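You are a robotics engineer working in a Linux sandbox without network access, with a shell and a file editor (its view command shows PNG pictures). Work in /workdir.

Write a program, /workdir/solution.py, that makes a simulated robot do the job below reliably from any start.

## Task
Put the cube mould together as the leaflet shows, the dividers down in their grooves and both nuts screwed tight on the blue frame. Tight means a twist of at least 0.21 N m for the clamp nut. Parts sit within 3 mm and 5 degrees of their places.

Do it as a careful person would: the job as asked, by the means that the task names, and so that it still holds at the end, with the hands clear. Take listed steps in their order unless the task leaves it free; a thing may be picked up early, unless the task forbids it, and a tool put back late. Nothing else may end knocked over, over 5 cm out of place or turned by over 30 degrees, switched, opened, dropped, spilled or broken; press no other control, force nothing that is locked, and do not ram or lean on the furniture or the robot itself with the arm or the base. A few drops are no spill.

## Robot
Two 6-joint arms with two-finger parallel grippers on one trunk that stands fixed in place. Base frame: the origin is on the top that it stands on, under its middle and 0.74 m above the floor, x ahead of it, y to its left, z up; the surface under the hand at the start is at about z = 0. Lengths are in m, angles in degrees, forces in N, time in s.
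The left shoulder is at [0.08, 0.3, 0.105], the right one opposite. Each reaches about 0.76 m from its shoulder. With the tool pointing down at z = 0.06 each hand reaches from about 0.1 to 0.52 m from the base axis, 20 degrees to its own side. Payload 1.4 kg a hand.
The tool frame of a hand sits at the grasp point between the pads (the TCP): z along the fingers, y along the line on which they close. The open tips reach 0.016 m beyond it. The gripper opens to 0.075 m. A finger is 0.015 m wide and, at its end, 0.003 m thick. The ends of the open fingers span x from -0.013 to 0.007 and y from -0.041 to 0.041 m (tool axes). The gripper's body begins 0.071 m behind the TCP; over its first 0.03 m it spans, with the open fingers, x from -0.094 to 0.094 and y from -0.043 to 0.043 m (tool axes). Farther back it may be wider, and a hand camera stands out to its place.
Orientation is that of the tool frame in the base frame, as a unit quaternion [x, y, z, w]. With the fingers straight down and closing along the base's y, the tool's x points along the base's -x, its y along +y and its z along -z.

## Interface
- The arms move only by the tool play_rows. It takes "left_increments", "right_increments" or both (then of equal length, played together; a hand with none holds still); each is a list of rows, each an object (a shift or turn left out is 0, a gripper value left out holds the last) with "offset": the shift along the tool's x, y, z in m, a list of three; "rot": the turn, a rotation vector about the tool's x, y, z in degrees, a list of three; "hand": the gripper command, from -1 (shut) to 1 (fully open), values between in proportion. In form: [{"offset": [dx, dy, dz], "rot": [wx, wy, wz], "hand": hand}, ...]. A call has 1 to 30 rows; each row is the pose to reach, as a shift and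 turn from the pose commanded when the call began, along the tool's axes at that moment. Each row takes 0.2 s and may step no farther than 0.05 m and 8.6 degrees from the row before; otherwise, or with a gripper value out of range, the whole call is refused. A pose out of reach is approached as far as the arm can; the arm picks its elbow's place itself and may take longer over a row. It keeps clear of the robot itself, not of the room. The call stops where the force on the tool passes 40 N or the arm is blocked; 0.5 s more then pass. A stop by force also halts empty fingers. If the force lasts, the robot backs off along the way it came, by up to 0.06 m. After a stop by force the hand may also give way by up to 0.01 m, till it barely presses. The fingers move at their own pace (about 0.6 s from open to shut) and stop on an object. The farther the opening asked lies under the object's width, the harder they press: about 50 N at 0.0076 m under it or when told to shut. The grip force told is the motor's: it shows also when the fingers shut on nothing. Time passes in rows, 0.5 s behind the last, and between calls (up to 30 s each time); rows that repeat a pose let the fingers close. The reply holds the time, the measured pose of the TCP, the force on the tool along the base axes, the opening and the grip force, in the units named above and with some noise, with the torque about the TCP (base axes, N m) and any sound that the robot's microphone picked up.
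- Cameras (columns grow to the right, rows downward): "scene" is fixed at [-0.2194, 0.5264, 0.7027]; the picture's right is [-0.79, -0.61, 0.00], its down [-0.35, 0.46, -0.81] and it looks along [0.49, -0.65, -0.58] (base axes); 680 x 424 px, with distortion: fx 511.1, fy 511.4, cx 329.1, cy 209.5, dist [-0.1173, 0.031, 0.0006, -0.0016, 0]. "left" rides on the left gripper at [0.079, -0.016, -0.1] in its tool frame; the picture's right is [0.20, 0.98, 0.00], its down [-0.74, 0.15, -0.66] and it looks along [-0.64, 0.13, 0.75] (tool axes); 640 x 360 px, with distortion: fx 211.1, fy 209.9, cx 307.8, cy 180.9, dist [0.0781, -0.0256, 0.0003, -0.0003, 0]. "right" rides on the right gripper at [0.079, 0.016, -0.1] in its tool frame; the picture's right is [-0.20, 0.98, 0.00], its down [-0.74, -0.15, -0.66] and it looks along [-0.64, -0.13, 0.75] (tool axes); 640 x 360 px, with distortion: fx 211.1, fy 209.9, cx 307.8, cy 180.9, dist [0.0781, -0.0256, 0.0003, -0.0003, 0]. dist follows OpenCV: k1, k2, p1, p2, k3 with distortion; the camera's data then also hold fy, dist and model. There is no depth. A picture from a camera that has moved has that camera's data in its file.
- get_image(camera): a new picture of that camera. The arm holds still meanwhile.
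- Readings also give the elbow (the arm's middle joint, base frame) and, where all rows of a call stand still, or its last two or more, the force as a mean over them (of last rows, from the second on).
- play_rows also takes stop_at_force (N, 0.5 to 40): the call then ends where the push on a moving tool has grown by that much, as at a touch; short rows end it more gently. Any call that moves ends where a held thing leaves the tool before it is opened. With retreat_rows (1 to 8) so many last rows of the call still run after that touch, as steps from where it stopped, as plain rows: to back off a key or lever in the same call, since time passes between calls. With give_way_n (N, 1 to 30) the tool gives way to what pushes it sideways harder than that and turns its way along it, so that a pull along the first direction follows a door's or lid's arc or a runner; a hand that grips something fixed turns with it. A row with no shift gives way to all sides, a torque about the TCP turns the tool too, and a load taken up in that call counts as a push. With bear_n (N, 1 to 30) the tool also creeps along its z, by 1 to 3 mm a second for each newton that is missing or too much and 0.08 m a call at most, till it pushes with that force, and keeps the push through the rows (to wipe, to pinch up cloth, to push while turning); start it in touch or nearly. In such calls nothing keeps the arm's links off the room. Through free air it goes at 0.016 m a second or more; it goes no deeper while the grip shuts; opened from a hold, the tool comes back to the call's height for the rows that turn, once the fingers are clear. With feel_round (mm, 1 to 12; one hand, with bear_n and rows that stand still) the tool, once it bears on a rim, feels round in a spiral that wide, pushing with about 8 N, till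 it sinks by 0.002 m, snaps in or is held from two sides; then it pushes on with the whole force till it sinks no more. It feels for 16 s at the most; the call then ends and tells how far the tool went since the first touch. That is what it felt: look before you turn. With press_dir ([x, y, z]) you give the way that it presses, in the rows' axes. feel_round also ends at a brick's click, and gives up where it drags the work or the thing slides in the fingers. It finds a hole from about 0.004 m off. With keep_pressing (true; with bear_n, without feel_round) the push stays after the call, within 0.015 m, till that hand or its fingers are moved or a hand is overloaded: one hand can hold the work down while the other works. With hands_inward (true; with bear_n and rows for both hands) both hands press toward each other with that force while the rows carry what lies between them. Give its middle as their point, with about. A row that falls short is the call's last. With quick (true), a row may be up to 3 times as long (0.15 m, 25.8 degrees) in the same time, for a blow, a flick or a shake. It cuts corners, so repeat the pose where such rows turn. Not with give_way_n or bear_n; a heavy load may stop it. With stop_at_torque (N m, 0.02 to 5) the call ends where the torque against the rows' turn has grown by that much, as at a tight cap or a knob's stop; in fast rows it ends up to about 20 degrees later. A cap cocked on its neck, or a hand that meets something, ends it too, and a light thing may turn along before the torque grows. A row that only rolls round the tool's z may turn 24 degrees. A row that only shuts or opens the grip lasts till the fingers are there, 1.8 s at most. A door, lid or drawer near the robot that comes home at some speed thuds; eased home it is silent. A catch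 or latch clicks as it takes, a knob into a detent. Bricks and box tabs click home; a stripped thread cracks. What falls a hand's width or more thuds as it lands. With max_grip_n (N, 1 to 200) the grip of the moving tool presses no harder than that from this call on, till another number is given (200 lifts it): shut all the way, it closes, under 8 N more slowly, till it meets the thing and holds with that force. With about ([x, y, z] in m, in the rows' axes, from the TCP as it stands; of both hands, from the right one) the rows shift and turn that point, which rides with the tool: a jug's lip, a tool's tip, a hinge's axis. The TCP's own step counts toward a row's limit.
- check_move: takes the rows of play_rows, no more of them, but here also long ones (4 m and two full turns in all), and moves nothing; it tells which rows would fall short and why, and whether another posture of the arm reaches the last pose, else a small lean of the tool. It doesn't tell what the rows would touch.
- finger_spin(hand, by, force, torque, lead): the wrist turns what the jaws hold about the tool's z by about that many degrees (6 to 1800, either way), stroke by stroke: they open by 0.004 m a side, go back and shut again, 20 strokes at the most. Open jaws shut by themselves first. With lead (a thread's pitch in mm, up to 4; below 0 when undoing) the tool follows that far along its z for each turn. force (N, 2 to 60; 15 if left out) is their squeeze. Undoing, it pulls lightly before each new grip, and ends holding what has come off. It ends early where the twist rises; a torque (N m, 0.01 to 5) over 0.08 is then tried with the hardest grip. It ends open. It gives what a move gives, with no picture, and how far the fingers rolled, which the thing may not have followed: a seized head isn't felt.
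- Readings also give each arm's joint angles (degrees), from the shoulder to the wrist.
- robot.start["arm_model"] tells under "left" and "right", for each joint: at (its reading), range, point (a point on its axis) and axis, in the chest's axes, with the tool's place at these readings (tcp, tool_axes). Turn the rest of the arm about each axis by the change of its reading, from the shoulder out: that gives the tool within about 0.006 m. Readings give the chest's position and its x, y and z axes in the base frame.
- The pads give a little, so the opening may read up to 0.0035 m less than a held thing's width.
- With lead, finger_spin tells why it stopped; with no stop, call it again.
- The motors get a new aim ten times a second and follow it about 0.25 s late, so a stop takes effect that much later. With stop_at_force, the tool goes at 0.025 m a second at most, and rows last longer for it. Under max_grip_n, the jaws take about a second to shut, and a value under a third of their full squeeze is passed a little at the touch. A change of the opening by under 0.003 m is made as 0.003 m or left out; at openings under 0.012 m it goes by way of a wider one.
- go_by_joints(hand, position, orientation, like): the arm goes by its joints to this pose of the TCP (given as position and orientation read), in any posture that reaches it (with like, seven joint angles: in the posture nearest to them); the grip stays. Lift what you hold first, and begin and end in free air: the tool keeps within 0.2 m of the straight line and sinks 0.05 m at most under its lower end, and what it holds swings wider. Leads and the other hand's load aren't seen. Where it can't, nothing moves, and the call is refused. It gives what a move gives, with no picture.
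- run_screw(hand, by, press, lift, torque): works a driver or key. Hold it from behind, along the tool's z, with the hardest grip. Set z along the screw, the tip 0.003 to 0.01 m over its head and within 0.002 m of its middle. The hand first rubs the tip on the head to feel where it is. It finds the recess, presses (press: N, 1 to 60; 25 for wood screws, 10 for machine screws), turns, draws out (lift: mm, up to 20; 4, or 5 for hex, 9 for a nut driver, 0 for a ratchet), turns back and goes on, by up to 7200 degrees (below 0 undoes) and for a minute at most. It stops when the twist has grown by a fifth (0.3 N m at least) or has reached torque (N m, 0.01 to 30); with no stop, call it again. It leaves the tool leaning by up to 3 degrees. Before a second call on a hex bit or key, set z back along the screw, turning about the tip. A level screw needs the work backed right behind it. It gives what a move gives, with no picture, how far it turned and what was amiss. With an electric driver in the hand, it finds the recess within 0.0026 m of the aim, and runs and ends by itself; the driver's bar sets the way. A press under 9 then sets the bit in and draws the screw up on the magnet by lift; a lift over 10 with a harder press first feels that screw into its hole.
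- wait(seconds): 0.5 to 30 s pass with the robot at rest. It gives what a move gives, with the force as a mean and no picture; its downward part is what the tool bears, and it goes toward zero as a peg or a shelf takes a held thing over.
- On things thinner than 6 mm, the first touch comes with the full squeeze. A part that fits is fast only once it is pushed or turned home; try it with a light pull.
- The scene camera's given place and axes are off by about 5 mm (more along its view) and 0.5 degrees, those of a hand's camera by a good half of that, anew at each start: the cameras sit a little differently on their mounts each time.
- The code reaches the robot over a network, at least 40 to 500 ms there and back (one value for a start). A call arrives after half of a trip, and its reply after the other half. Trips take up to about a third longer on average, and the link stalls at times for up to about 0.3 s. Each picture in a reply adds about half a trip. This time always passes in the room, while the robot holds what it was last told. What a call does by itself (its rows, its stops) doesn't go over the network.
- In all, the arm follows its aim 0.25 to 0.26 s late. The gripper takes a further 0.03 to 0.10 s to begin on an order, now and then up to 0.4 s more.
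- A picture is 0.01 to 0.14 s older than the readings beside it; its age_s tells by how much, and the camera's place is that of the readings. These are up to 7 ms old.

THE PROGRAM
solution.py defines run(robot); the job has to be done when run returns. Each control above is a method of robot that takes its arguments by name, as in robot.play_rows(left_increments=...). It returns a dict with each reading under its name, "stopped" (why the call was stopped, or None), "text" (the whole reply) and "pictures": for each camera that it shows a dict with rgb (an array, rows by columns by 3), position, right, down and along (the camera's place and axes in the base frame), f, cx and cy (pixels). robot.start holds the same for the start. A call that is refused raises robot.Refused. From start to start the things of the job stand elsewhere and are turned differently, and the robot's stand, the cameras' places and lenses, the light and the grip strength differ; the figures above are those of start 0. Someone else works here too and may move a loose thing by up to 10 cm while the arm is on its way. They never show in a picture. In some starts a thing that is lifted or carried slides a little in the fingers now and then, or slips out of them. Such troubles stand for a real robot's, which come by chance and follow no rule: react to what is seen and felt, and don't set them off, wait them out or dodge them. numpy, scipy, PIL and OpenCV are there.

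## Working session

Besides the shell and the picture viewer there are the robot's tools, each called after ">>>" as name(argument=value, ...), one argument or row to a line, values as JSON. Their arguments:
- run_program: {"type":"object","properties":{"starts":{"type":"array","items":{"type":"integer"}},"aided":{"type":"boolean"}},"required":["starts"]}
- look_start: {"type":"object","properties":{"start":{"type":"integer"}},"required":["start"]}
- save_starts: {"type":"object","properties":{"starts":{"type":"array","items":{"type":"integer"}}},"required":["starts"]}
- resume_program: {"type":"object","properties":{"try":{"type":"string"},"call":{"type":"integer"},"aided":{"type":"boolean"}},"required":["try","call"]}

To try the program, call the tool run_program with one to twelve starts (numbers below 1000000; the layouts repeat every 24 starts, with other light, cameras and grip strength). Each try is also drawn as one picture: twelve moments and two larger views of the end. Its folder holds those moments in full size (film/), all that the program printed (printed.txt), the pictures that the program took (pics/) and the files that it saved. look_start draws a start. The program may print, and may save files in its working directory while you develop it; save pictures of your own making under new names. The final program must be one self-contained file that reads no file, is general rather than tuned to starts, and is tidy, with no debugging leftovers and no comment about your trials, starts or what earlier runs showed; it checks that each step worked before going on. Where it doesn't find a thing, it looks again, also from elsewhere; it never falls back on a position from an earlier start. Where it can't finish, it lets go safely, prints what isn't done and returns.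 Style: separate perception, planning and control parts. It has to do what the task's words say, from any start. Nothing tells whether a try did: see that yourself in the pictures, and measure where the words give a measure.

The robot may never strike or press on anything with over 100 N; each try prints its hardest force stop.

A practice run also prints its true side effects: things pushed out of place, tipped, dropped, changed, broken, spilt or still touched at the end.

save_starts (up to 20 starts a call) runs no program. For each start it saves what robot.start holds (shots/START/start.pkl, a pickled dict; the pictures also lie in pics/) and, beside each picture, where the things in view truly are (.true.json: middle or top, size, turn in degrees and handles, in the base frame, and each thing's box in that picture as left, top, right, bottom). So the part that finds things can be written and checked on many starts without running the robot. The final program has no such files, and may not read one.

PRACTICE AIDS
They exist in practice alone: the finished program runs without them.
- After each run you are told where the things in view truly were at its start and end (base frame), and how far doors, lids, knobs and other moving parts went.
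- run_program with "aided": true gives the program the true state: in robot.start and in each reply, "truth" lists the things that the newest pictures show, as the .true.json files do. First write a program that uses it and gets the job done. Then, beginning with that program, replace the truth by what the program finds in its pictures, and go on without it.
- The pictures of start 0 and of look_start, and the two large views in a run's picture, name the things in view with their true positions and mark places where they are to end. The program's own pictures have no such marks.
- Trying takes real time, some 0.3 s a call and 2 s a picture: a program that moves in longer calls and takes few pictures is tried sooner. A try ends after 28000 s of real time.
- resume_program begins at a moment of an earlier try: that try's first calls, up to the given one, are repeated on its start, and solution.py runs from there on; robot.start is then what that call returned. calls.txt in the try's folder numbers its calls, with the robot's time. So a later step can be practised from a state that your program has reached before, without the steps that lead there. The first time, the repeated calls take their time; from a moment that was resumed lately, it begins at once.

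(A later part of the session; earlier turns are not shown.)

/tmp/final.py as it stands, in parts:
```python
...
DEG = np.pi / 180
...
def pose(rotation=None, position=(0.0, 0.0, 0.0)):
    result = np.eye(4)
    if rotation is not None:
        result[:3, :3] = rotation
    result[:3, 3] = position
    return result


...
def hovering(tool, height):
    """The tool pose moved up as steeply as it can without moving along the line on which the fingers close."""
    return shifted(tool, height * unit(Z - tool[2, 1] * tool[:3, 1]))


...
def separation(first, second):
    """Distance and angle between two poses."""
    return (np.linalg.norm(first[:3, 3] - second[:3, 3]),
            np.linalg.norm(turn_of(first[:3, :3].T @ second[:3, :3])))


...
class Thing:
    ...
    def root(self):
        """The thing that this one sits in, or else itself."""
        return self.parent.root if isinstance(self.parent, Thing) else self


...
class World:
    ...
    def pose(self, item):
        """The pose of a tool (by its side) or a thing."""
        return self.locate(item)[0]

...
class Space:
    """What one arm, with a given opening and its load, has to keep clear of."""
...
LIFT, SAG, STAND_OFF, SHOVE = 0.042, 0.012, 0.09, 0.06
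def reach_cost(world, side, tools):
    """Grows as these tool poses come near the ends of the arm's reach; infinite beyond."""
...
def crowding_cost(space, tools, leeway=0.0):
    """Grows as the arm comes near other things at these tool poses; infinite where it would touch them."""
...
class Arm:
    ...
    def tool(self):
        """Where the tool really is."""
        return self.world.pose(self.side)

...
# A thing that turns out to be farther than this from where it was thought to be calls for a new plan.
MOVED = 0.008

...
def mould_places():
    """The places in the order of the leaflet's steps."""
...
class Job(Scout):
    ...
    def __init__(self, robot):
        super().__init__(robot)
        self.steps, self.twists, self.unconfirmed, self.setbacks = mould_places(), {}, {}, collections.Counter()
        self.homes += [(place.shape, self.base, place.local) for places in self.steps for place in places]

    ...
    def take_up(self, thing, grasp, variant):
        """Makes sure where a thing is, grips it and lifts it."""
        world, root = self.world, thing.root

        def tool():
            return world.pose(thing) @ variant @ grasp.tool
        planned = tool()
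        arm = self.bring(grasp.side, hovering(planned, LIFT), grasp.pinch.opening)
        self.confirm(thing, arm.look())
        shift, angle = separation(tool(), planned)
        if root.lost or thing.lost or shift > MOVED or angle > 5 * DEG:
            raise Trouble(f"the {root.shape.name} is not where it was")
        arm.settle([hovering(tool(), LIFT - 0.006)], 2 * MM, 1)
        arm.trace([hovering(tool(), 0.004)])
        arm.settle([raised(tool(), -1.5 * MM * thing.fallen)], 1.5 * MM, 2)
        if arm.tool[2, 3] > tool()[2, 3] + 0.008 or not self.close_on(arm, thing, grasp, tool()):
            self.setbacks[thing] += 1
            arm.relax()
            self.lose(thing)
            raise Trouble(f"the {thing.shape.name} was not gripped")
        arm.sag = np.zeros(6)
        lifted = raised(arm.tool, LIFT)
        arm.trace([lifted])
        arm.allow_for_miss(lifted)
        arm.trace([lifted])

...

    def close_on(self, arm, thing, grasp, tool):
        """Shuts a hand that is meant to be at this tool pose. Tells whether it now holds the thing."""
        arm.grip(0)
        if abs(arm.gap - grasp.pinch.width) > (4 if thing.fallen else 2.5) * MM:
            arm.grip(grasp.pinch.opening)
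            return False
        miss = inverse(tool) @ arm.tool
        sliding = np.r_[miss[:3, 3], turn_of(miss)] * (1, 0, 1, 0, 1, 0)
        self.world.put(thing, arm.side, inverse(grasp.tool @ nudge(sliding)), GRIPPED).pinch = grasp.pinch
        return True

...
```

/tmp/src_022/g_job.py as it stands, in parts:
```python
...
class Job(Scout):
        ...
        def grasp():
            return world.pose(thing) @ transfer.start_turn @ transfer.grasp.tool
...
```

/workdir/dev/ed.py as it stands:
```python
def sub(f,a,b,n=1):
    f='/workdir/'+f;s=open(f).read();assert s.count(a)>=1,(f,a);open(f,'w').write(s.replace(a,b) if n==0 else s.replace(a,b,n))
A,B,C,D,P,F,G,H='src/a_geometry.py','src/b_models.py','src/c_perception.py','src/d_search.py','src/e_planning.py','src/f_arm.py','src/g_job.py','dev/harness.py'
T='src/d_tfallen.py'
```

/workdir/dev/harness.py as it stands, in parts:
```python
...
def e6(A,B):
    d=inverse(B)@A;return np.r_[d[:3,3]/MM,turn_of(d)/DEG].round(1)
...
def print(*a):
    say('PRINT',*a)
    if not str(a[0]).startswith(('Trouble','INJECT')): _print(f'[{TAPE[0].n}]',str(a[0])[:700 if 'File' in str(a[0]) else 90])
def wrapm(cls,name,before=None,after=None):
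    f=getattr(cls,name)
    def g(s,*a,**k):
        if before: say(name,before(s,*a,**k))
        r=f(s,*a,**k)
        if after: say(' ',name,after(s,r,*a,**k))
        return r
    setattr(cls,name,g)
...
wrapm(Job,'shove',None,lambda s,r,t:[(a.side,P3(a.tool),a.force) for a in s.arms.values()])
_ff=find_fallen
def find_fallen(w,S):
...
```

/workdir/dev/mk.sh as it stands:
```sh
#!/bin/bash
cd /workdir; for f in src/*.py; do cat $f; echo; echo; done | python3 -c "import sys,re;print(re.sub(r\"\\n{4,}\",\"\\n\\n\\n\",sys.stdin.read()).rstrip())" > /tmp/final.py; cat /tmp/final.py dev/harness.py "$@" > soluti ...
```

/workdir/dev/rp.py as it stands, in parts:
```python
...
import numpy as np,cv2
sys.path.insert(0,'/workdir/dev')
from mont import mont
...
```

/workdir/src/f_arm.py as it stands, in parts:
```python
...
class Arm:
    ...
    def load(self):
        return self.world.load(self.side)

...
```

>>> run_program(
  starts=[240,241,242,243,244,245,246,247,248,249,250,251],
)

```text
start 240: the program ran to its end; ended at 1230 s after 565 calls; force stops 0; side effects: none; picture: runs/051_start240/film.png
truly, at the start (base frame, m): mould base middle [0.215, -0.244, 0.047], turned -106.0 degrees; grooved wall middle [0.313, 0.184, 0.025], turned 15.0 degrees; grooved wall middle [0.232, 0.069, 0.025], turned -7.0 degrees; mould divider middle [0.281, -0.502, 0.035], turned -126.0 degrees; mould divider middle [0.255, -0.537, 0.035], turned -126.0 degrees; mould divider middle [0.204, -0.608, 0.035], turned -126.0 degrees; filling frame middle [0.415, -0.386, 0.006], turned -100.0 degrees; clamp nut middle [0.405, 0.025, 0.008], turned -39.0 degrees; clamp nut middle [0.4, -0.168, 0.008], turned 137.0 degrees; leaflet middle [0.598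, -0.259, 0.133], turned -91.0 degrees; divider holder middle [0.242, -0.555, 0.011], turned -126.0 degrees
truly, at the end (base frame, m): mould base middle [0.215, -0.244, 0.047], turned -106.0 degrees; grooved wall middle [0.183, -0.235, 0.037], turned 74.0 degrees; grooved wall middle [0.247, -0.253, 0.037], turned -106.0 degrees; mould divider middle [0.192, -0.325, 0.037], turned -106.0 degrees; mould divider middle [0.207, -0.271, 0.037], turned -106.0 degrees; mould divider middle [0.223, -0.217, 0.037], turned -106.0 degrees; filling frame middle [0.215, -0.244, 0.068], turned 74.0 degrees; clamp nut middle [0.248, -0.129, 0.082], turned -86.0 degrees; clamp nut middle [0.181, -0.36, 0.082], turned 39.0 degrees; divider holder middle [0.242, -0.555, 0.011], turned -126.0 degrees
The mould is assembled.

start 241: the program ran to its end; ended at 1264 s after 583 calls; force stops 0; side effects: none; picture: runs/051_start241/film.png
truly, at the start (base frame, m): mould base middle [0.333, -0.265, 0.047], turned 133.0 degrees; grooved wall middle [0.503, 0.125, 0.025], turned -15.0 degrees; grooved wall middle [0.138, 0.014, 0.025], turned -99.0 degrees; mould divider middle [0.178, -0.46, 0.035], turned -67.0 degrees; mould divider middle [0.195, -0.5, 0.035], turned -67.0 degrees; mould divider middle [0.213, -0.541, 0.035], turned -67.0 degrees; mould divider middle [0.23, -0.581, 0.035], turned -67.0 degrees; filling frame middle [0.377, -0.597, 0.006], turned -72.0 degrees; clamp nut middle [0.451, -0.045, 0.008], turned -11.0 degrees; clamp nut middle [0.341, -0.022, 0.008], turned 24.0 degrees; leaflet middle [0.604, -0.25, 0.133], turned -90.0 degrees; divider holder middle [0.204, -0.52, 0.011], turned -67.0 degrees
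truly, at the end (base frame, m): mould base middle [0.333, -0.265, 0.047], turned 133.0 degrees; grooved wall middle [0.358, -0.243, 0.037], turned -47.0 degrees; grooved wall middle [0.309, -0.287, 0.037], turned 133.0 degrees; mould divider middle [0.314, -0.244, 0.037], turned -47.0 degrees; mould divider middle [0.353, -0.285, 0.037], turned -47.0 degrees; mould divider middle [0.39, -0.326, 0.037], turned -47.0 degrees; filling frame middle [0.333, -0.265, 0.068], turned -47.0 degrees; clamp nut middle [0.415, -0.353, 0.082], turned -99.0 degrees; clamp nut middle [0.252, -0.177, 0.082], turned 8.0 degrees; divider holder middle [0.204, -0.52, 0.011], turned -67.0 degrees
The mould is assembled.

start 242: the program ran to its end; ended at 1347 s after 658 calls; force stops 0; side effects: none; picture: runs/051_start242/film.png
truly, at the start (base frame, m): mould base middle [0.395, 0.221, 0.047], turned 22.0 degrees; grooved wall middle [0.707, 0.228, 0.025], turned 153.0 degrees; grooved wall middle [0.495, 0.543, 0.025], turned -175.0 degrees; mould divider middle [0.219, 0.097, 0.035], turned -132.0 degrees; mould divider middle [0.19, 0.064, 0.035], turned -132.0 degrees; mould divider middle [0.16, 0.031, 0.035], turned -132.0 degrees; mould divider middle [0.131, -0.001, 0.035], turned -132.0 degrees; filling frame middle [0.202, -0.123, 0.006], turned -135.0 degrees; clamp nut middle [0.33, 0.384, 0.008], turned 43.0 degrees; clamp nut middle [0.586, 0.324, 0.008], turned 46.0 degrees; leaflet middle [0.535, -0.027, 0.133], turned -138.0 degrees; divider holder middle [0.175, 0.048, 0.011], turned -132.0 degrees
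truly, at the end (base frame, m): mould base middle [0.395, 0.221, 0.047], turned 22.0 degrees; grooved wall middle [0.383, 0.252, 0.037], turned 22.0 degrees; grooved wall middle [0.407, 0.19, 0.037], turned -158.0 degrees; mould divider middle [0.473, 0.252, 0.037], turned -158.0 degrees; mould divider middle [0.422, 0.231, 0.037], turned -158.0 degrees; filling frame middle [0.395, 0.221, 0.068], turned 22.0 degrees; clamp nut middle [0.284, 0.177, 0.082], turned 34.0 degrees; clamp nut middle [0.507, 0.266, 0.082], turned 126.0 degrees
Trouble: the wall is not where it was
The mould is assembled.

start 243: the program ran to its end; ended at 1681 s after 756 calls; force stops 0; side effects: none; picture: runs/051_start243/film.png
truly, at the start (base frame, m): mould base middle [0.274, -0.324, 0.047], turned 8.0 degrees; grooved wall middle [0.444, 0.089, 0.025], turned -39.0 degrees; grooved wall middle [0.145, 0.009, 0.025], turned -70.0 degrees; mould divider middle [0.18, -0.465, 0.035], turned -66.0 degrees; mould divider middle [0.197, -0.505, 0.035], turned -66.0 degrees; mould divider middle [0.215, -0.546, 0.035], turned -66.0 degrees; mould divider middle [0.233, -0.586, 0.035], turned -66.0 degrees; filling frame middle [0.528, -0.602, 0.006], turned -39.0 degrees; clamp nut middle [0.38, -0.145, 0.008], turned -175.0 degrees; clamp nut middle [0.386, -0.196, 0.008], turned 111.0 degrees; leaflet middle [0.604, -0.253, 0.133], turned -88.0 degrees; divider holder middle [0.206, -0.525, 0.011], turned -66.0 degrees
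truly, at the end (base frame, m): mould base middle [0.274, -0.324, 0.047], turned 8.0 degrees; grooved wall middle [0.269, -0.291, 0.037], turned 8.0 degrees; grooved wall middle [0.279, -0.356, 0.037], turned -172.0 degrees; mould divider middle [0.357, -0.312, 0.037], turned -172.0 degrees; mould divider middle [0.302, -0.319, 0.037], turned 8.0 degrees; mould divider middle [0.191, -0.335, 0.037], turned -172.0 degrees; filling frame middle [0.274, -0.324, 0.068], turned 8.0 degrees; clamp nut middle [0.392, -0.307, 0.082], turned 25.0 degrees; clamp nut middle [0.155, -0.341, 0.082], turned 5.0 degrees; divider holder middle [0.205, -0.523, 0.011], turned -66.0 degrees
The mould is assembled.

start 244: the program ran to its end; ended at 1487 s after 662 calls; force stops 0; side effects: none; picture: runs/051_start244/film.png
truly, at the start (base frame, m): mould base middle [0.238, -0.1, 0.047], turned 157.0 degrees; grooved wall middle [0.351, 0.144, 0.025], turned -119.0 degrees; grooved wall middle [0.229, 0.213, 0.025], turned 104.0 degrees; mould divider middle [0.256, -0.283, 0.035], turned -81.0 degrees; mould divider middle [0.263, -0.326, 0.035], turned -81.0 degrees; mould divider middle [0.27, -0.37, 0.035], turned -81.0 degrees; mould divider middle [0.276, -0.413, 0.035], turned -81.0 degrees; filling frame middle [0.42, -0.514, 0.006], turned -176.0 degrees; clamp nut middle [0.52, 0.211, 0.008], turned 15.0 degrees; clamp nut middle [0.091, 0.128, 0.008], turned 178.0 degrees; divider holder middle [0.266, -0.348, 0.011], turned -81.0 degrees; leaflet middle [0.546, -0.078, 0.133], turned -93.0 degrees
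truly, at the end (base frame, m): mould base middle [0.238, -0.1, 0.047], turned 157.0 degrees; grooved wall middle [0.251, -0.07, 0.037], turned -23.0 degrees; grooved wall middle [0.225, -0.131, 0.037], turned 157.0 degrees; mould divider middle [0.212, -0.09, 0.037], turned -23.0 degrees; mould divider middle [0.264, -0.111, 0.037], turned -23.0 degrees; mould divider middle [0.316, -0.133, 0.037], turned -23.0 degrees; filling frame middle [0.238, -0.101, 0.068], turned 157.0 degrees; clamp nut middle [0.128, -0.053, 0.082], turned -150.0 degrees; clamp nut middle [0.348, -0.148, 0.082], turned 72.0 degrees; divider holder middle [0.266, -0.348, 0.011], turned -81.0 degrees
The mould is assembled.

start 245: the program ran to its end; ended at 1454 s after 642 calls; force stops 0; side effects: none; picture: runs/051_start245/film.png
truly, at the start (base frame, m): mould base middle [0.311, -0.266, 0.047], turned 131.0 degrees; grooved wall middle [0.488, 0.106, 0.025], turned 170.0 degrees; grooved wall middle [0.127, 0.086, 0.025], turned 86.0 degrees; mould divider middle [0.172, -0.519, 0.035], turned -124.0 degrees; mould divider middle [0.147, -0.556, 0.035], turned -124.0 degrees; mould divider middle [0.123, -0.593, 0.035], turned -124.0 degrees; filling frame middle [0.465, -0.593, 0.006], turned 26.0 degrees; clamp nut middle [0.287, -0.021, 0.008], turned 34.0 degrees; clamp nut middle [0.269, -0.081, 0.008], turned -156.0 degrees; leaflet middle [0.567, -0.242, 0.133], turned -90.0 degrees; divider holder middle [0.16, -0.538, 0.011], turned -124.0 degrees
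truly, at the end (base frame, m): mould base middle [0.311, -0.266, 0.047], turned 131.0 degrees; grooved wall middle [0.286, -0.288, 0.037], turned 131.0 degrees; grooved wall middle [0.336, -0.245, 0.037], turned -49.0 degrees; mould divider middle [0.367, -0.33, 0.037], turned -49.0 degrees; mould divider middle [0.293, -0.245, 0.037], turned -50.0 degrees; mould divider middle [0.33, -0.288, 0.037], turned -50.0 degrees; mould divider middle [0.256, -0.203, 0.037], turned -50.0 degrees; filling frame middle [0.311, -0.266, 0.068], turned -49.0 degrees; clamp nut middle [0.39, -0.357, 0.082], turned 84.0 degrees; clamp nut middle [0.233, -0.175, 0.082], turned -177.0 degrees; divider holder middle [0.16, -0.538, 0.011], turned -124.0 degrees
The mould is assembled.

start 246: the program ran to its end; ended at 1508 s after 630 calls; force stops 0; side effects: none; picture: runs/051_start246/film.png
truly, at the start (base frame, m): mould base middle [0.255, -0.07, 0.047], turned -76.0 degrees; grooved wall middle [0.405, 0.237, 0.025], turned 169.0 degrees; grooved wall middle [0.231, 0.258, 0.025], turned -88.0 degrees; mould divider middle [0.231, -0.303, 0.035], turned -113.0 degrees; mould divider middle [0.213, -0.343, 0.035], turned -113.0 degrees; mould divider middle [0.196, -0.384, 0.035], turned -113.0 degrees; mould divider middle [0.179, -0.424, 0.035], turned -113.0 degrees; filling frame middle [0.504, -0.424, 0.006], turned -143.0 degrees; clamp nut middle [0.156, 0.138, 0.008], turned -92.0 degrees; clamp nut middle [0.387, -0.049, 0.008], turned -168.0 degrees; divider holder middle [0.205, -0.364, 0.011], turned -113.0 degrees; leaflet middle [0.605, -0.058, 0.133], turned -89.0 degrees
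truly, at the end (base frame, m): mould base middle [0.255, -0.07, 0.047], turned -76.0 degrees; grooved wall middle [0.223, -0.078, 0.037], turned 104.0 degrees; grooved wall middle [0.287, -0.061, 0.037], turned -75.0 degrees; mould divider middle [0.248, -0.043, 0.037], turned -75.0 degrees; mould divider middle [0.262, -0.097, 0.037], turned -76.0 degrees; mould divider middle [0.234, 0.011, 0.037], turned -75.0 degrees; filling frame middle [0.255, -0.07, 0.068], turned -76.0 degrees; clamp nut middle [0.225, 0.047, 0.082], turned 48.0 degrees; clamp nut middle [0.285, -0.186, 0.082], turned 111.0 degrees; divider holder middle [0.205, -0.364, 0.011], turned -113.0 degrees
Trouble: the right arm was stopped: stopped in row 6 (right hand): the held thing left the tool; the commanded pose is now the measured one
Trouble: the holder is not where it was
The mould is assembled.

start 247: the program ran to its end; ended at 1317 s after 608 calls; force stops 0; side effects: none; picture: runs/051_start247/film.png
truly, at the start (base frame, m): mould base middle [0.304, -0.065, 0.047], turned -95.0 degrees; grooved wall middle [0.232, 0.256, 0.025], turned 85.0 degrees; grooved wall middle [0.44, 0.267, 0.025], turned -4.0 degrees; mould divider middle [0.232, -0.255, 0.035], turned -103.0 degrees; mould divider middle [0.222, -0.298, 0.035], turned -103.0 degrees; mould divider middle [0.212, -0.341, 0.035], turned -103.0 degrees; mould divider middle [0.202, -0.384, 0.035], turned -103.0 degrees; filling frame middle [0.374, -0.45, 0.006], turned -92.0 degrees; clamp nut middle [0.409, -0.094, 0.008], turned 112.0 degrees; clamp nut middle [0.091, 0.116, 0.008], turned 162.0 degrees; divider holder middle [0.217, -0.32, 0.011], turned -103.0 degrees; leaflet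 middle [0.601, -0.037, 0.133], turned -93.0 degrees
truly, at the end (base frame, m): mould base middle [0.304, -0.065, 0.047], turned -95.0 degrees; grooved wall middle [0.271, -0.063, 0.037], turned 85.0 degrees; grooved wall middle [0.337, -0.068, 0.037], turned -95.0 degrees; mould divider middle [0.306, -0.038, 0.037], turned -95.0 degrees; mould divider middle [0.301, -0.094, 0.037], turned -95.0 degrees; mould divider middle [0.311, 0.018, 0.037], turned 85.0 degrees; mould divider middle [0.296, -0.149, 0.037], turned -95.0 degrees; filling frame middle [0.304, -0.066, 0.068], turned 85.0 degrees; clamp nut middle [0.293, -0.185, 0.082], turned -66.0 degrees; clamp nut middle [0.314, 0.054, 0.082], turned -10.0 degrees; divider holder middle [0.217, -0.32, 0.011], turned -103.0 degrees
The mould is assembled.

start 248: the program ran to its end; ended at 1396 s after 650 calls; force stops 0; side effects: none; picture: runs/051_start248/film.png
truly, at the start (base frame, m): mould base middle [0.242, 0.115, 0.047], turned 160.0 degrees; grooved wall middle [0.449, 0.169, 0.025], turned 97.0 degrees; grooved wall middle [0.253, 0.383, 0.025], turned 4.0 degrees; mould divider middle [0.26, -0.171, 0.035], turned -90.0 degrees; mould divider middle [0.261, -0.215, 0.035], turned -90.0 degrees; mould divider middle [0.261, -0.259, 0.035], turned -90.0 degrees; mould divider middle [0.261, -0.303, 0.035], turned -90.0 degrees; filling frame middle [0.456, -0.366, 0.006], turned 138.0 degrees; clamp nut middle [0.506, 0.409, 0.008], turned 156.0 degrees; clamp nut middle [0.361, 0.312, 0.008], turned 3.0 degrees; divider holder middle [0.261, -0.237, 0.011], turned -90.0 degrees; leaflet middle [0.601, 0.147, 0.133], turned -88.0 degrees
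truly, at the end (base frame, m): mould base middle [0.242, 0.115, 0.047], turned 160.0 degrees; grooved wall middle [0.231, 0.084, 0.037], turned 160.0 degrees; grooved wall middle [0.254, 0.146, 0.037], turned -20.0 degrees; mould divider middle [0.269, 0.105, 0.037], turned -20.0 degrees; mould divider middle [0.216, 0.124, 0.037], turned -21.0 degrees; mould divider middle [0.163, 0.143, 0.037], turned -20.0 degrees; mould divider middle [0.321, 0.085, 0.037], turned -20.0 degrees; filling frame middle [0.243, 0.114, 0.068], turned -20.0 degrees; clamp nut middle [0.13, 0.156, 0.082], turned 23.0 degrees; clamp nut middle [0.355, 0.073, 0.082], turned 43.0 degrees; divider holder middle [0.261, -0.237, 0.011], turned -90.0 degrees
The mould is assembled.

start 249: the program ran to its end; ended at 1222 s after 579 calls; force stops 0; side effects: none; picture: runs/051_start249/film.png
truly, at the start (base frame, m): mould base middle [0.239, -0.02, 0.047], turned 83.0 degrees; grooved wall middle [0.369, 0.382, 0.025], turned 113.0 degrees; grooved wall middle [0.109, 0.064, 0.025], turned 95.0 degrees; mould divider middle [0.231, -0.216, 0.035], turned -73.0 degrees; mould divider middle [0.243, -0.258, 0.035], turned -73.0 degrees; mould divider middle [0.256, -0.301, 0.035], turned -73.0 degrees; mould divider middle [0.268, -0.343, 0.035], turned -73.0 degrees; filling frame middle [0.458, -0.369, 0.006], turned -71.0 degrees; clamp nut middle [0.233, 0.213, 0.008], turned -41.0 degrees; clamp nut middle [0.403, 0.089, 0.008], turned -95.0 degrees; divider holder middle [0.249, -0.279, 0.011], turned -73.0 degrees; leaflet middle [0.559, 0.001, 0.133], turned -90.0 degrees
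truly, at the end (base frame, m): mould base middle [0.239, -0.02, 0.047], turned 83.0 degrees; grooved wall middle [0.272, -0.025, 0.037], turned -97.0 degrees; grooved wall middle [0.207, -0.016, 0.037], turned 83.0 degrees; mould divider middle [0.229, -0.104, 0.037], turned -98.0 degrees; mould divider middle [0.236, -0.048, 0.037], turned -98.0 degrees; mould divider middle [0.242, 0.008, 0.037], turned -98.0 degrees; mould divider middle [0.25, 0.063, 0.037], turned -98.0 degrees; filling frame middle [0.239, -0.02, 0.068], turned 83.0 degrees; clamp nut middle [0.254, 0.099, 0.082], turned -41.0 degrees; clamp nut middle [0.225, -0.139, 0.082], turned 95.0 degrees; divider holder middle [0.249, -0.279, 0.011], turned -73.0 degrees
The mould is assembled.

start 250: the program ran to its end; ended at 888 s after 407 calls; force stops 0; side effects: none; picture: runs/051_start250/film.png
truly, at the start (base frame, m): mould base middle [0.295, -0.058, 0.047], turned 72.0 degrees; grooved wall middle [0.42, 0.206, 0.025], turned 89.0 degrees; grooved wall middle [0.217, 0.229, 0.025], turned -106.0 degrees; mould divider middle [0.264, -0.302, 0.035], turned -95.0 degrees; mould divider middle [0.26, -0.346, 0.035], turned -95.0 degrees; mould divider middle [0.257, -0.39, 0.035], turned -95.0 degrees; mould divider middle [0.253, -0.433, 0.035], turned -95.0 degrees; filling frame middle [0.468, -0.38, 0.006], turned -3.0 degrees; clamp nut middle [0.309, 0.149, 0.008], turned 120.0 degrees; clamp nut middle [0.546, 0.235, 0.008], turned 31.0 degrees; divider holder middle [0.259, -0.368, 0.011], turned -95.0 degrees; leaflet middle [0.572, -0.098, 0.133], turned -92.0 degrees
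truly, at the end (base frame, m): mould base middle [0.295, -0.058, 0.047], turned 72.0 degrees; grooved wall middle [0.264, -0.048, 0.037], turned 72.0 degrees; grooved wall middle [0.327, -0.068, 0.037], turned -107.0 degrees; mould divider middle [0.287, -0.085, 0.037], turned -107.0 degrees; mould divider middle [0.32, 0.022, 0.037], turned -107.0 degrees; filling frame middle [0.295, -0.059, 0.068], turned 72.0 degrees; clamp nut middle [0.309, 0.149, 0.008], turned 120.0 degrees; clamp nut middle [0.332, 0.056, 0.09], turned -57.0 degrees; divider holder middle [0.259, -0.367, 0.011], turned -95.0 degrees
Trouble: the frame is not where it was
Trouble: the mould base is not where it was
Trouble: the nut is not where it was
Trouble: the nut is not where it was
Trouble: the nut is not where it was
Trouble: the nut is not where it was
Trouble: the nut is not where it was
Trouble: the nut is not where it was
Trouble: the nut is not where it was
Trouble: the nut is not where it was
Trouble: the nut is not where it was
Trouble: the nut is not where it was
Trouble: the nut is not where it was
Trouble: the nut is not where it was
Trouble: the nut is not where it was
Trouble: the nut is not where it was
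Trouble: the nut is not where it was
Trouble: the nut is not where it was
Trouble: the nut is not where it was
Trouble: the nut is not where it was
Trouble: the nut is not where it was
Trouble: the nut is not where it was
Giving up: the nut is not where it was
Not done: a nut is not in its place; a nut is not tight

start 251: the program ran to its end; ended at 1233 s after 610 calls; force stops 0; side effects: none; picture: runs/051_start251/film.png
truly, at the start (base frame, m): mould base middle [0.296, -0.095, 0.047], turned 101.0 degrees; grooved wall middle [0.454, 0.23, 0.025], turned -162.0 degrees; grooved wall middle [0.223, 0.252, 0.025], turned -88.0 degrees; mould divider middle [0.153, -0.394, 0.035], turned -59.0 degrees; mould divider middle [0.176, -0.432, 0.035], turned -59.0 degrees; mould divider middle [0.198, -0.47, 0.035], turned -59.0 degrees; mould divider middle [0.22, -0.508, 0.035], turned -59.0 degrees; filling frame middle [0.388, -0.564, 0.006], turned -90.0 degrees; clamp nut middle [0.137, 0.01, 0.008], turned -24.0 degrees; clamp nut middle [0.103, -0.091, 0.008], turned -133.0 degrees; divider holder middle [0.187, -0.451, 0.011], turned -59.0 degrees; leaflet middle [0.547, -0.057, 0.133], turned -98.0 degrees
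truly, at the end (base frame, m): mould base middle [0.296, -0.095, 0.047], turned 101.0 degrees; grooved wall middle [0.264, -0.102, 0.037], turned 101.0 degrees; grooved wall middle [0.329, -0.089, 0.037], turned -79.0 degrees; mould divider middle [0.302, -0.123, 0.037], turned -79.0 degrees; mould divider middle [0.291, -0.068, 0.037], turned -79.0 degrees; mould divider middle [0.28, -0.013, 0.037], turned -79.0 degrees; filling frame middle [0.297, -0.096, 0.068], turned 102.0 degrees; clamp nut middle [0.273, 0.022, 0.082], turned 44.0 degrees; clamp nut middle [0.32, -0.213, 0.082], turned 67.0 degrees; divider holder middle [0.186, -0.451, 0.011], turned -60.0 degrees
The mould is assembled.
```

```bash
cd /workdir; ls runs/051_start250/pics | grep png | sort -n | tr '\n' ' '; echo; sed -n '255,330p' runs/051_start250/calls.txt | tr '\n' ';'; cat dev/mont.py; sed -n 120,261p src/d_search.py
```

```text
000_left.png 000_right.png 000_scene.png 011_scene.png 014_left.png 018_right.png 023_left.png 025_left.png 028_left.png 030_left.png 034_right.png 037_right.png 040_right.png 042_right.png 045_right.png 047_right.png 053_left.png 058_left.png 062_left.png 078_left.png 081_left.png 087_left.png 090_left.png 097_left.png 101_left.png 113_left.png 117_left.png 123_left.png 126_left.png 133_left.png 137_right.png 147_right.png 149_right.png 155_right.png 161_right.png 170_right.png 173_right.png 182_right.png 187_right.png 195_right.png 204_right.png 206_right.png 215_right.png 221_right.png 229_right.png 239_right.png 241_right.png 251_right.png 255_right.png 263_right.png 273_right.png 276_right.png 280_right.png 291_right.png 296_right.png 301_right.png 311_right.png 314_left.png 327_left.png 332_scene.png 334_right.png 337_left.png 343_left.png 346_left.png 348_left.png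 351_left.png 357_left.png 362_right.png 366_left.png 372_right.png 376_left.png 382_right.png 386_left.png 391_right.png 396_left.png 401_right.png 406_left.png 411_right.png 416_left.png 421_right.png 425_left.png 431_right.png 435_left.png 441_right.png 445_left.png 450_right.png 455_left.png 
255 449.9 s play_rows;256 451.0 s play_rows;257 451.2 s get_image;258 452.8 s play_rows;259 453.9 s play_rows;260 454.9 s play_rows;261 457.2 s play_rows;262 457.4 s get_image;263 459.6 s play_rows;264 461.2 s play_rows;265 462.9 s play_rows;266 464.6 s play_rows;267 466.1 s play_rows;268 467.2 s play_rows;269 468.9 s play_rows;270 470.8 s play_rows;271 470.9 s get_image;272 476.9 s play_rows;273 482.0 s play_rows;274 482.2 s get_image;275 483.5 s play_rows;276 484.6 s play_rows;277 486.3 s play_rows;278 487.4 s play_rows;279 488.6 s play_rows;280 490.2 s play_rows;281 491.9 s play_rows;282 493.0 s play_rows;283 494.1 s play_rows;284 495.4 s play_rows;285 500.7 s play_rows;286 500.8 s get_image;287 505.8 s play_rows;288 506.9 s play_rows;289 512.7 s play_rows;290 513.8 s play_rows;291 514.0 s get_image;292 520.4 s play_rows;293 520.6 s get_image;294 525.9 s play_rows;295 531.5 s play_rows;296 531.6 s get_image;297 535.9 s play_rows;298 537.1 s play_rows;299 538.4 s play_rows;300 541.3 s play_rows;301 541.5 s get_image;302 542.9 s play_rows;303 545.6 s play_rows;304 545.8 s get_image;305 547.4 s play_rows;306 547.5 s get_image;307 549.1 s play_rows;308 551.1 s play_rows;309 551.3 s get_image;310 553.5 s play_rows;311 554.5 s play_rows;312 555.4 s play_rows;313 557.1 s play_rows;314 559.0 s play_rows;315 559.2 s get_image;316 565.6 s play_rows;317 573.3 s play_rows;318 574.2 s play_rows;319 574.4 s get_image;320 576.1 s play_rows;321 583.0 s play_rows;322 588.4 s play_rows;323 588.6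 s get_image;324 590.9 s play_rows;325 596.5 s play_rows;326 605.1 s play_rows;327 606.0 s play_rows;328 606.1 s get_image;329 607.9 s play_rows;330 614.9 s play_rows;import sys,cv2,numpy as np
def mont(files,out,cols=2,scale=1.0,crop=None,label=True):
    ims=[]
    for f in files:
        im=cv2.imread(f) if isinstance(f,str) else f
        if crop: im=im[crop[1]:crop[3],crop[0]:crop[2]]
        if scale!=1: im=cv2.resize(im,None,fx=scale,fy=scale,interpolation=cv2.INTER_CUBIC if scale>1 else cv2.INTER_AREA)
        im=im.copy()
        if isinstance(f,str) and label: cv2.putText(im,f.split('/')[-1][:-4],(3,14),0,0.45,(0,0,255),1)
        ims.append(im)
    h=max(i.shape[0] for i in ims);w=max(i.shape[1] for i in ims)
    ims=[cv2.copyMakeBorder(i,0,h-i.shape[0],0,w-i.shape[1],0) for i in ims]
    while len(ims)%cols: ims.append(np.zeros_like(ims[0]))
    cv2.imwrite(out,np.vstack([np.hstack(ims[i:i+cols]) for i in range(0,len(ims),cols)]))
if __name__=='__main__':
    mont(sys.argv[4:],sys.argv[1],int(sys.argv[2]),float(sys.argv[3]))
        if key not in self.maps and outward is None:
            image = np.where(self.kinds & colours, 1, -1.5).astype(np.float32) * self.clear
            self.maps[key] = self.sample(image, lattice(TABLE_X, TABLE_Y).reshape(len(TABLE_X), -1, 2), height)
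        elif key not in self.maps:
            x, y = np.cos(outward * DEG), np.sin(outward * DEG)
            beyond = (TABLE_X[:, None] - self.eye[0, 3]) * x + (TABLE_Y - self.eye[1, 3]) * y > 0
            self.maps[key] = np.where(beyond, self.evidence(height, colours), self.evidence(0.0, colours))
        return self.maps[key]

    def places(self, pattern, count=3):
        """The scores and the poses at which a pattern fits best."""
        border = int(max(np.hypot(*probes.points.T).max() for part in pattern.parts for probes in part) / CELL) + 2
        rows, columns = len(TABLE_X) - 2 * border, len(TABLE_Y) - 2 * border
        best, yaws = np.zeros((2, rows, columns), np.float32)
        for yaw in pattern.yaws:
            score = np.ones_like(best)
            for part in pattern.parts:
                total = np.zeros_like(best)
                for probes in part:
                    outward = None if probes.outward is None else round((probes.outward + yaw) / DEG / 15) % 24 * 15
                    evidence = self.evidence(probes.height, probes.colours, outward)
                    for row, column in (probes.points @ turn(Z * yaw)[:2, :2].T / CELL).round().astype(int) + border:
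                        total += evidence[row:row + rows, column:column + columns]
                score *= np.maximum(total, 0) / sum(len(probes.points) for probes in part)
            yaws[score > best] = yaw
            best = np.maximum(best, score)
        for _ in range(count):
            row, column = np.unravel_index(best.argmax(), best.shape)
            if best[row, column] < GOOD_SCORE ** 2:
                break
            yield (np.sqrt(best[row, column]),
                   flat_pose(TABLE_X[row + border], TABLE_Y[column + border], yaws[row, column]))
            best[max(row - 3, 0):row + 4, max(column - 3, 0):column + 4] = 0


def find_table(world, view):
    """The pose of the table's top: the rectangle that covers most of the wood in a picture, and little else."""
    cells, step, half = lattice(TABLE_X[::2], TABLE_Y[::2]), 0.01, 1.4
    evidence = np.maximum(Overview(world, view).evidence(0.0, WOOD)[::2, ::2].ravel(), -0.5)
    size, fits = tuple(round(length / step) for length in TABLE_SIZE[::-1]), []
    for yaw in np.arange(-90, 90) * DEG:
        turned = cells @ turn(Z * yaw)[:2, :2]
        sums = np.histogram2d(*turned.T, round(2 * half / step), [(-half, half)] * 2, weights=evidence)[0]
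        sums = cv2.boxFilter(sums, -1, size, normalize=False, borderType=cv2.BORDER_CONSTANT)
        x, y = np.array(np.unravel_index(sums.argmax(), sums.shape)) * step - half
        fits.append((sums.max(), flat_pose(0, 0, yaw) @ flat_pose(x, y, 0)))
    return max(fits, key=lambda fit: fit[0])[1]


def pattern_of(world, thing):
    if thing.shape is LEAFLET:
        return leaflet_pattern()
    return standing_pattern(thing.shape, sum({COLOURS[member.shape] for member in world.family(thing)[1:]}))


def agreement(matches):
    """The share of the expected edges that show; it counts for less where few are expected."""
    return sum(match.agreeing.sum() for match in matches) / max(15, sum(len(match.edges) for match in matches))


def refuted(matches, least=0.5):
    """Whether a picture speaks against the poses of these things."""
    return sum(len(match.edges) for match in matches) >= 10 and agreement(matches) < least


def well_seen(world, view, thing):
    """Whether a picture shows most of a thing, from near."""
    eye, points = world.locate_camera(view)[0], apply(world.pose(thing), some(thing.shape.edges[:, :3], 60))
    shown = view.contains(view.project(apply(inverse(eye), points)))
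    shown &= ~world.hidden(view, eye, points, world.family(thing))
    sight = eye[:3, 3] - points.mean(0)
    if thing.shape is LEAFLET:
        return shown.mean() > 0.7
    return shown.mean() > 0.85 and np.linalg.norm(sight) < 0.36 and unit(sight)[2] > 0.6


def within_robot(shape, place):
    """Whether a thing at this place would reach well into the robot's columns."""
    points = moved_balls(raised(place, 0.03), shape.balls)
    return min(solids.clearance(points, 0.0) for solids in BODY) < -0.025


def spot(world, view, thing, guess=None):
    """Looks for a thing on the table in one picture, also near a guessed pose.

    Returns the share of its edges that agree, or 0 if it was not found.
    """
    thing.lost = True
    overview, before = Overview(world, view), world.snapshot()
    period = DEG if thing.shape is NUT else 2 * np.pi if thing.shape is LEAFLET else np.pi
    yaw = yaw_of(thing.local if guess is None else guess)
    places = [(score, spun(place, period * round((yaw - yaw_of(place)) / period)), 0.0)
              for score, place in overview.places(pattern_of(world, thing)) if not within_robot(thing.shape, place)]
    places += [(0.72, guess, 0.04)] * (guess is not None)

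    def tried(score, place, bonus):
        world.restore(before)
        world.put(thing, None, place, resting(40, 0.1 if thing.shape is NUT else 15))
        pixel = np.linalg.norm(overview.eye[:3, 3] - place[:3, 3]) / view.focal[0]
        share = agreement(world.observe(view, world.family(thing), np.clip(0.014 / pixel, 7, 22)))
        return Fit(share + bonus + 0.1 * score, score, share, world.pose(thing), world.snapshot())
    ways = [(0, 0)] + [(np.pi, HALF_TURN_ODDS.get(thing.shape))] * (thing.shape in HALF_TURN_ODDS)
    fits = [tried(score, spun(place, way), bonus - odds) for score, place, bonus in places for way, odds in ways]
    best = max(fits, default=None, key=lambda fit: fit.merit * (fit.score * fit.share > 0.3))
    if best and thing.shape in (WALL, BASE) and best.share < 0.85:
        fits += [tried(best.score, best.place @ flat_pose(shift, 0, way), -0.01 - odds)
                 for shift in (-0.012, -0.006, 0.006, 0.012) for way, odds in ways]
    best = max((fit for fit in fits if fit.score * fit.share > 0.45), default=None, key=lambda fit: fit.merit)
    world.restore(best.snapshot if best else before)
    return best.share if best else 0.0


# ======================================================================================
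# Perception: the thing in a hand
# ======================================================================================

SLIDES = [spread((x, 0, z), (0, angle, 0)) for x in (0, -9, 9) for z in (0, 7) for angle in (0, -11, 11, -24, 24)]


def fit_load(world, view, thing, sigma):
    """Fits a thing in a hand to that hand's picture, and tells whether it shows there.

    The thing may have slid by about sigma, but this is only believed if the picture clearly calls for it.
    """
    before, slots = world.snapshot(), world.slots[thing]
    best, chosen = 0.6, None
    for slide in SLIDES:
        world.restore(before)
        world.error[slots] += slide
        world.loosen(thing, sigma)
        matches = world.observe(view, [thing], 22)
        if not slide.any() and not refuted(matches):
            change, block = world.error[slots] - before[0][slots], np.ix_(slots, slots)
            if change @ np.linalg.solve(world.covariance[block] + before[1][block], change) < 6:
                world.restore(before)
                world.loosen(thing, sigma / 10)
                world.observe(view, [thing], 22)
            return True
        if agreement(matches) > best:
            best, chosen = agreement(matches), world.snapshot()
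    world.restore(chosen or before)
    return chosen is not None
```

View /workdir/runs/051_start250/film.png

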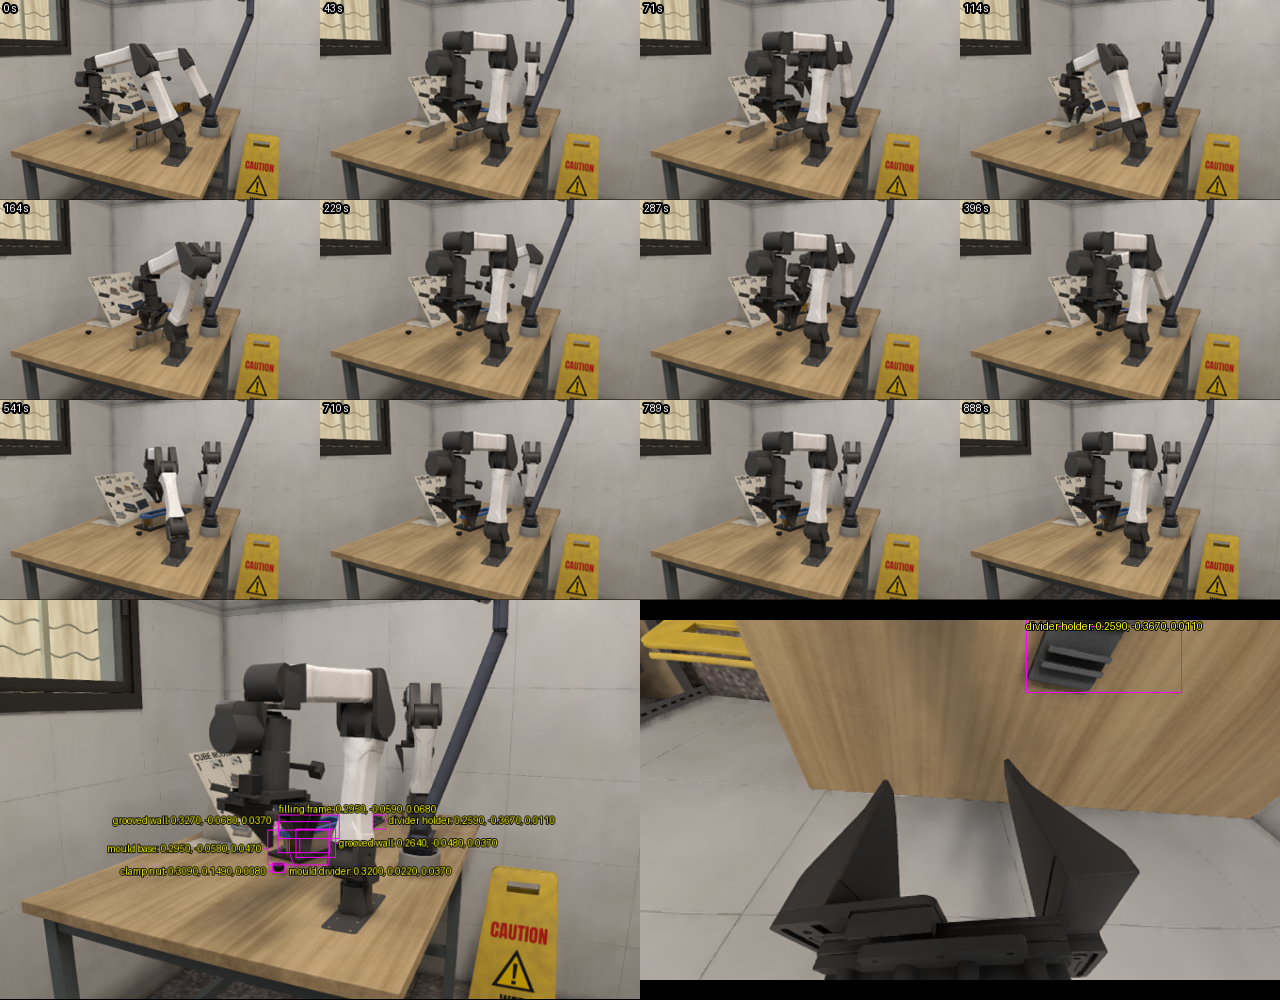

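```bash
cd /workdir/runs/051_start250/pics; python3 ../../../dev/mont.py /tmp/a.png 3 0.66 314_left.png 327_left.png 334_right.png 337_left.png 357_left.png 362_right.png 366_left.png 372_right.png 376_left.png; for f in 357_left 362_right 366_left 372_right 376_left 382_right; do python3 -c "
import json;d=json.load(open('$f.json'));print('$f',d['position'],d['along'])"; done
```

```text
357_left [0.3101, 0.1566, 0.2217] [0.1613, -0.7825, -0.6013]
362_right [0.2405, 0.1035, 0.1237] [0.6, 0.709, -0.3706]
366_left [0.2545, 0.2262, 0.1191] [0.2921, -0.8618, -0.4147]
372_right [0.242, 0.1041, 0.1235] [0.596, 0.7113, -0.3725]
376_left [0.2571, 0.2279, 0.1187] [0.2859, -0.8656, -0.4112]
382_right [0.2414, 0.1022, 0.1242] [0.5968, 0.7126, -0.3687]
```

View /tmp/a.png

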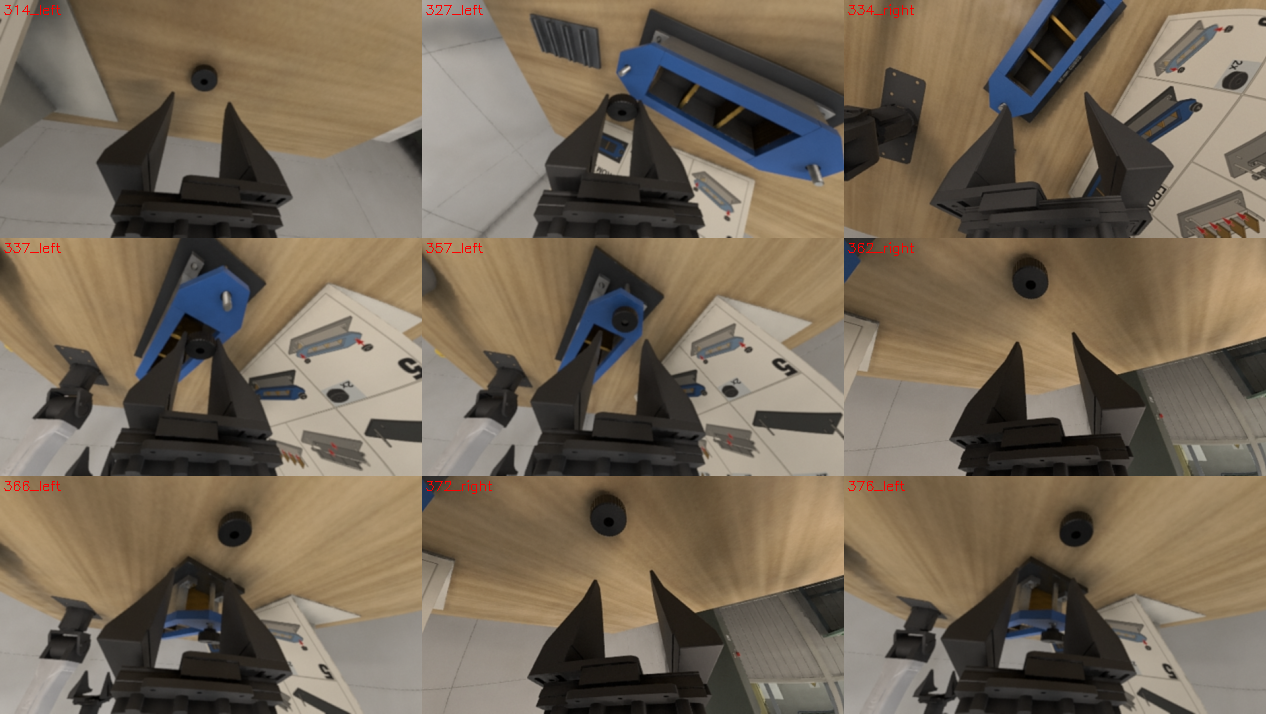

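```bash
cd /workdir; export OMP_NUM_THREADS=1; cat > /tmp/e3.py <<'E'
import sys;sys.path.insert(0,'/workdir/dev')
from ed import *
sub(G,'''        shift, angle = separation(tool(), planned)
        if root.lost or thing.lost or shift > MOVED or angle > 5 * DEG:
''','''        if root.lost or thing.lost or not self.plan_holds(thing, grasp, planned, tool()):
''')
sub(G,'''    def close_on(self, arm,''','''    def plan_holds(self, thing, grasp, planned, tool):
        """Whether a grasp may go ahead, now that the hand's own picture has corrected its planned tool pose.

        The two arms may place a thing differently, so a repeated surprise is borne if the grasp can still be had.
        """
        surprise = np.divide(separation(tool, planned), (MOVED, TURNED)).max()
        if surprise <= 1:
            return True
        self.surprises[thing] += 1
        tools = [hovering(tool, height) for height in np.linspace(0, LIFT, 3)]
        return (self.surprises[thing] > 1 and surprise < 3 and reach_cost(self.world, grasp.side, tools) < np.inf
                and crowding_cost(Space(self.world, grasp.side, grasp.pinch.opening, [thing]), tools) < np.inf)

    def close_on(self, arm,''')
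sub(G,"MOVED = 0.008","MOVED, TURNED = 0.008, 5 * DEG")
sub(G,'''        self.steps, self.twists, self.unconfirmed, self.setbacks = mould_places(), {}, {}, collections.Counter()
''','''        self.steps, self.twists, self.unconfirmed = mould_places(), {}, {}
        self.setbacks, self.surprises = collections.Counter(), collections.Counter()
''')
sub(H,"_ff=find_fallen","""wrapm(Job,'plan_holds',None,lambda s,r,t,g,p,tool:f'{r} {e6(tool,p)} n {s.surprises[t]}')
_ff=find_fallen""")
E
python3 /tmp/e3.py; dev/mk.sh; awk 'length>120' /tmp/final.py
```

```text
(no output)
```

>>> run_program(
  starts=[250],
)

```text
start 250: the program ran to its end; ended at 1979 s after 817 calls; force stops 0; side effects: none; picture: runs/052_start250/film.png
truly, at the start (base frame, m): mould base middle [0.295, -0.058, 0.047], turned 72.0 degrees; grooved wall middle [0.42, 0.206, 0.025], turned 89.0 degrees; grooved wall middle [0.217, 0.229, 0.025], turned -106.0 degrees; mould divider middle [0.264, -0.302, 0.035], turned -95.0 degrees; mould divider middle [0.26, -0.346, 0.035], turned -95.0 degrees; mould divider middle [0.257, -0.39, 0.035], turned -95.0 degrees; mould divider middle [0.253, -0.433, 0.035], turned -95.0 degrees; filling frame middle [0.468, -0.38, 0.006], turned -3.0 degrees; clamp nut middle [0.309, 0.149, 0.008], turned 120.0 degrees; clamp nut middle [0.546, 0.235, 0.008], turned 31.0 degrees; divider holder middle [0.259, -0.368, 0.011], turned -95.0 degrees; leaflet middle [0.572, -0.098, 0.133], turned -92.0 degrees
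truly, at the end (base frame, m): mould base middle [0.295, -0.058, 0.047], turned 72.0 degrees; grooved wall middle [0.264, -0.049, 0.037], turned 72.0 degrees; grooved wall middle [0.327, -0.068, 0.037], turned -107.0 degrees; mould divider middle [0.304, -0.031, 0.037], turned -107.0 degrees; mould divider middle [0.32, 0.022, 0.037], turned -108.0 degrees; filling frame middle [0.295, -0.058, 0.068], turned 72.0 degrees; clamp nut middle [0.332, 0.056, 0.082], turned -97.0 degrees; divider holder middle [0.259, -0.367, 0.011], turned -95.0 degrees
[817] The mould is assembled.
```

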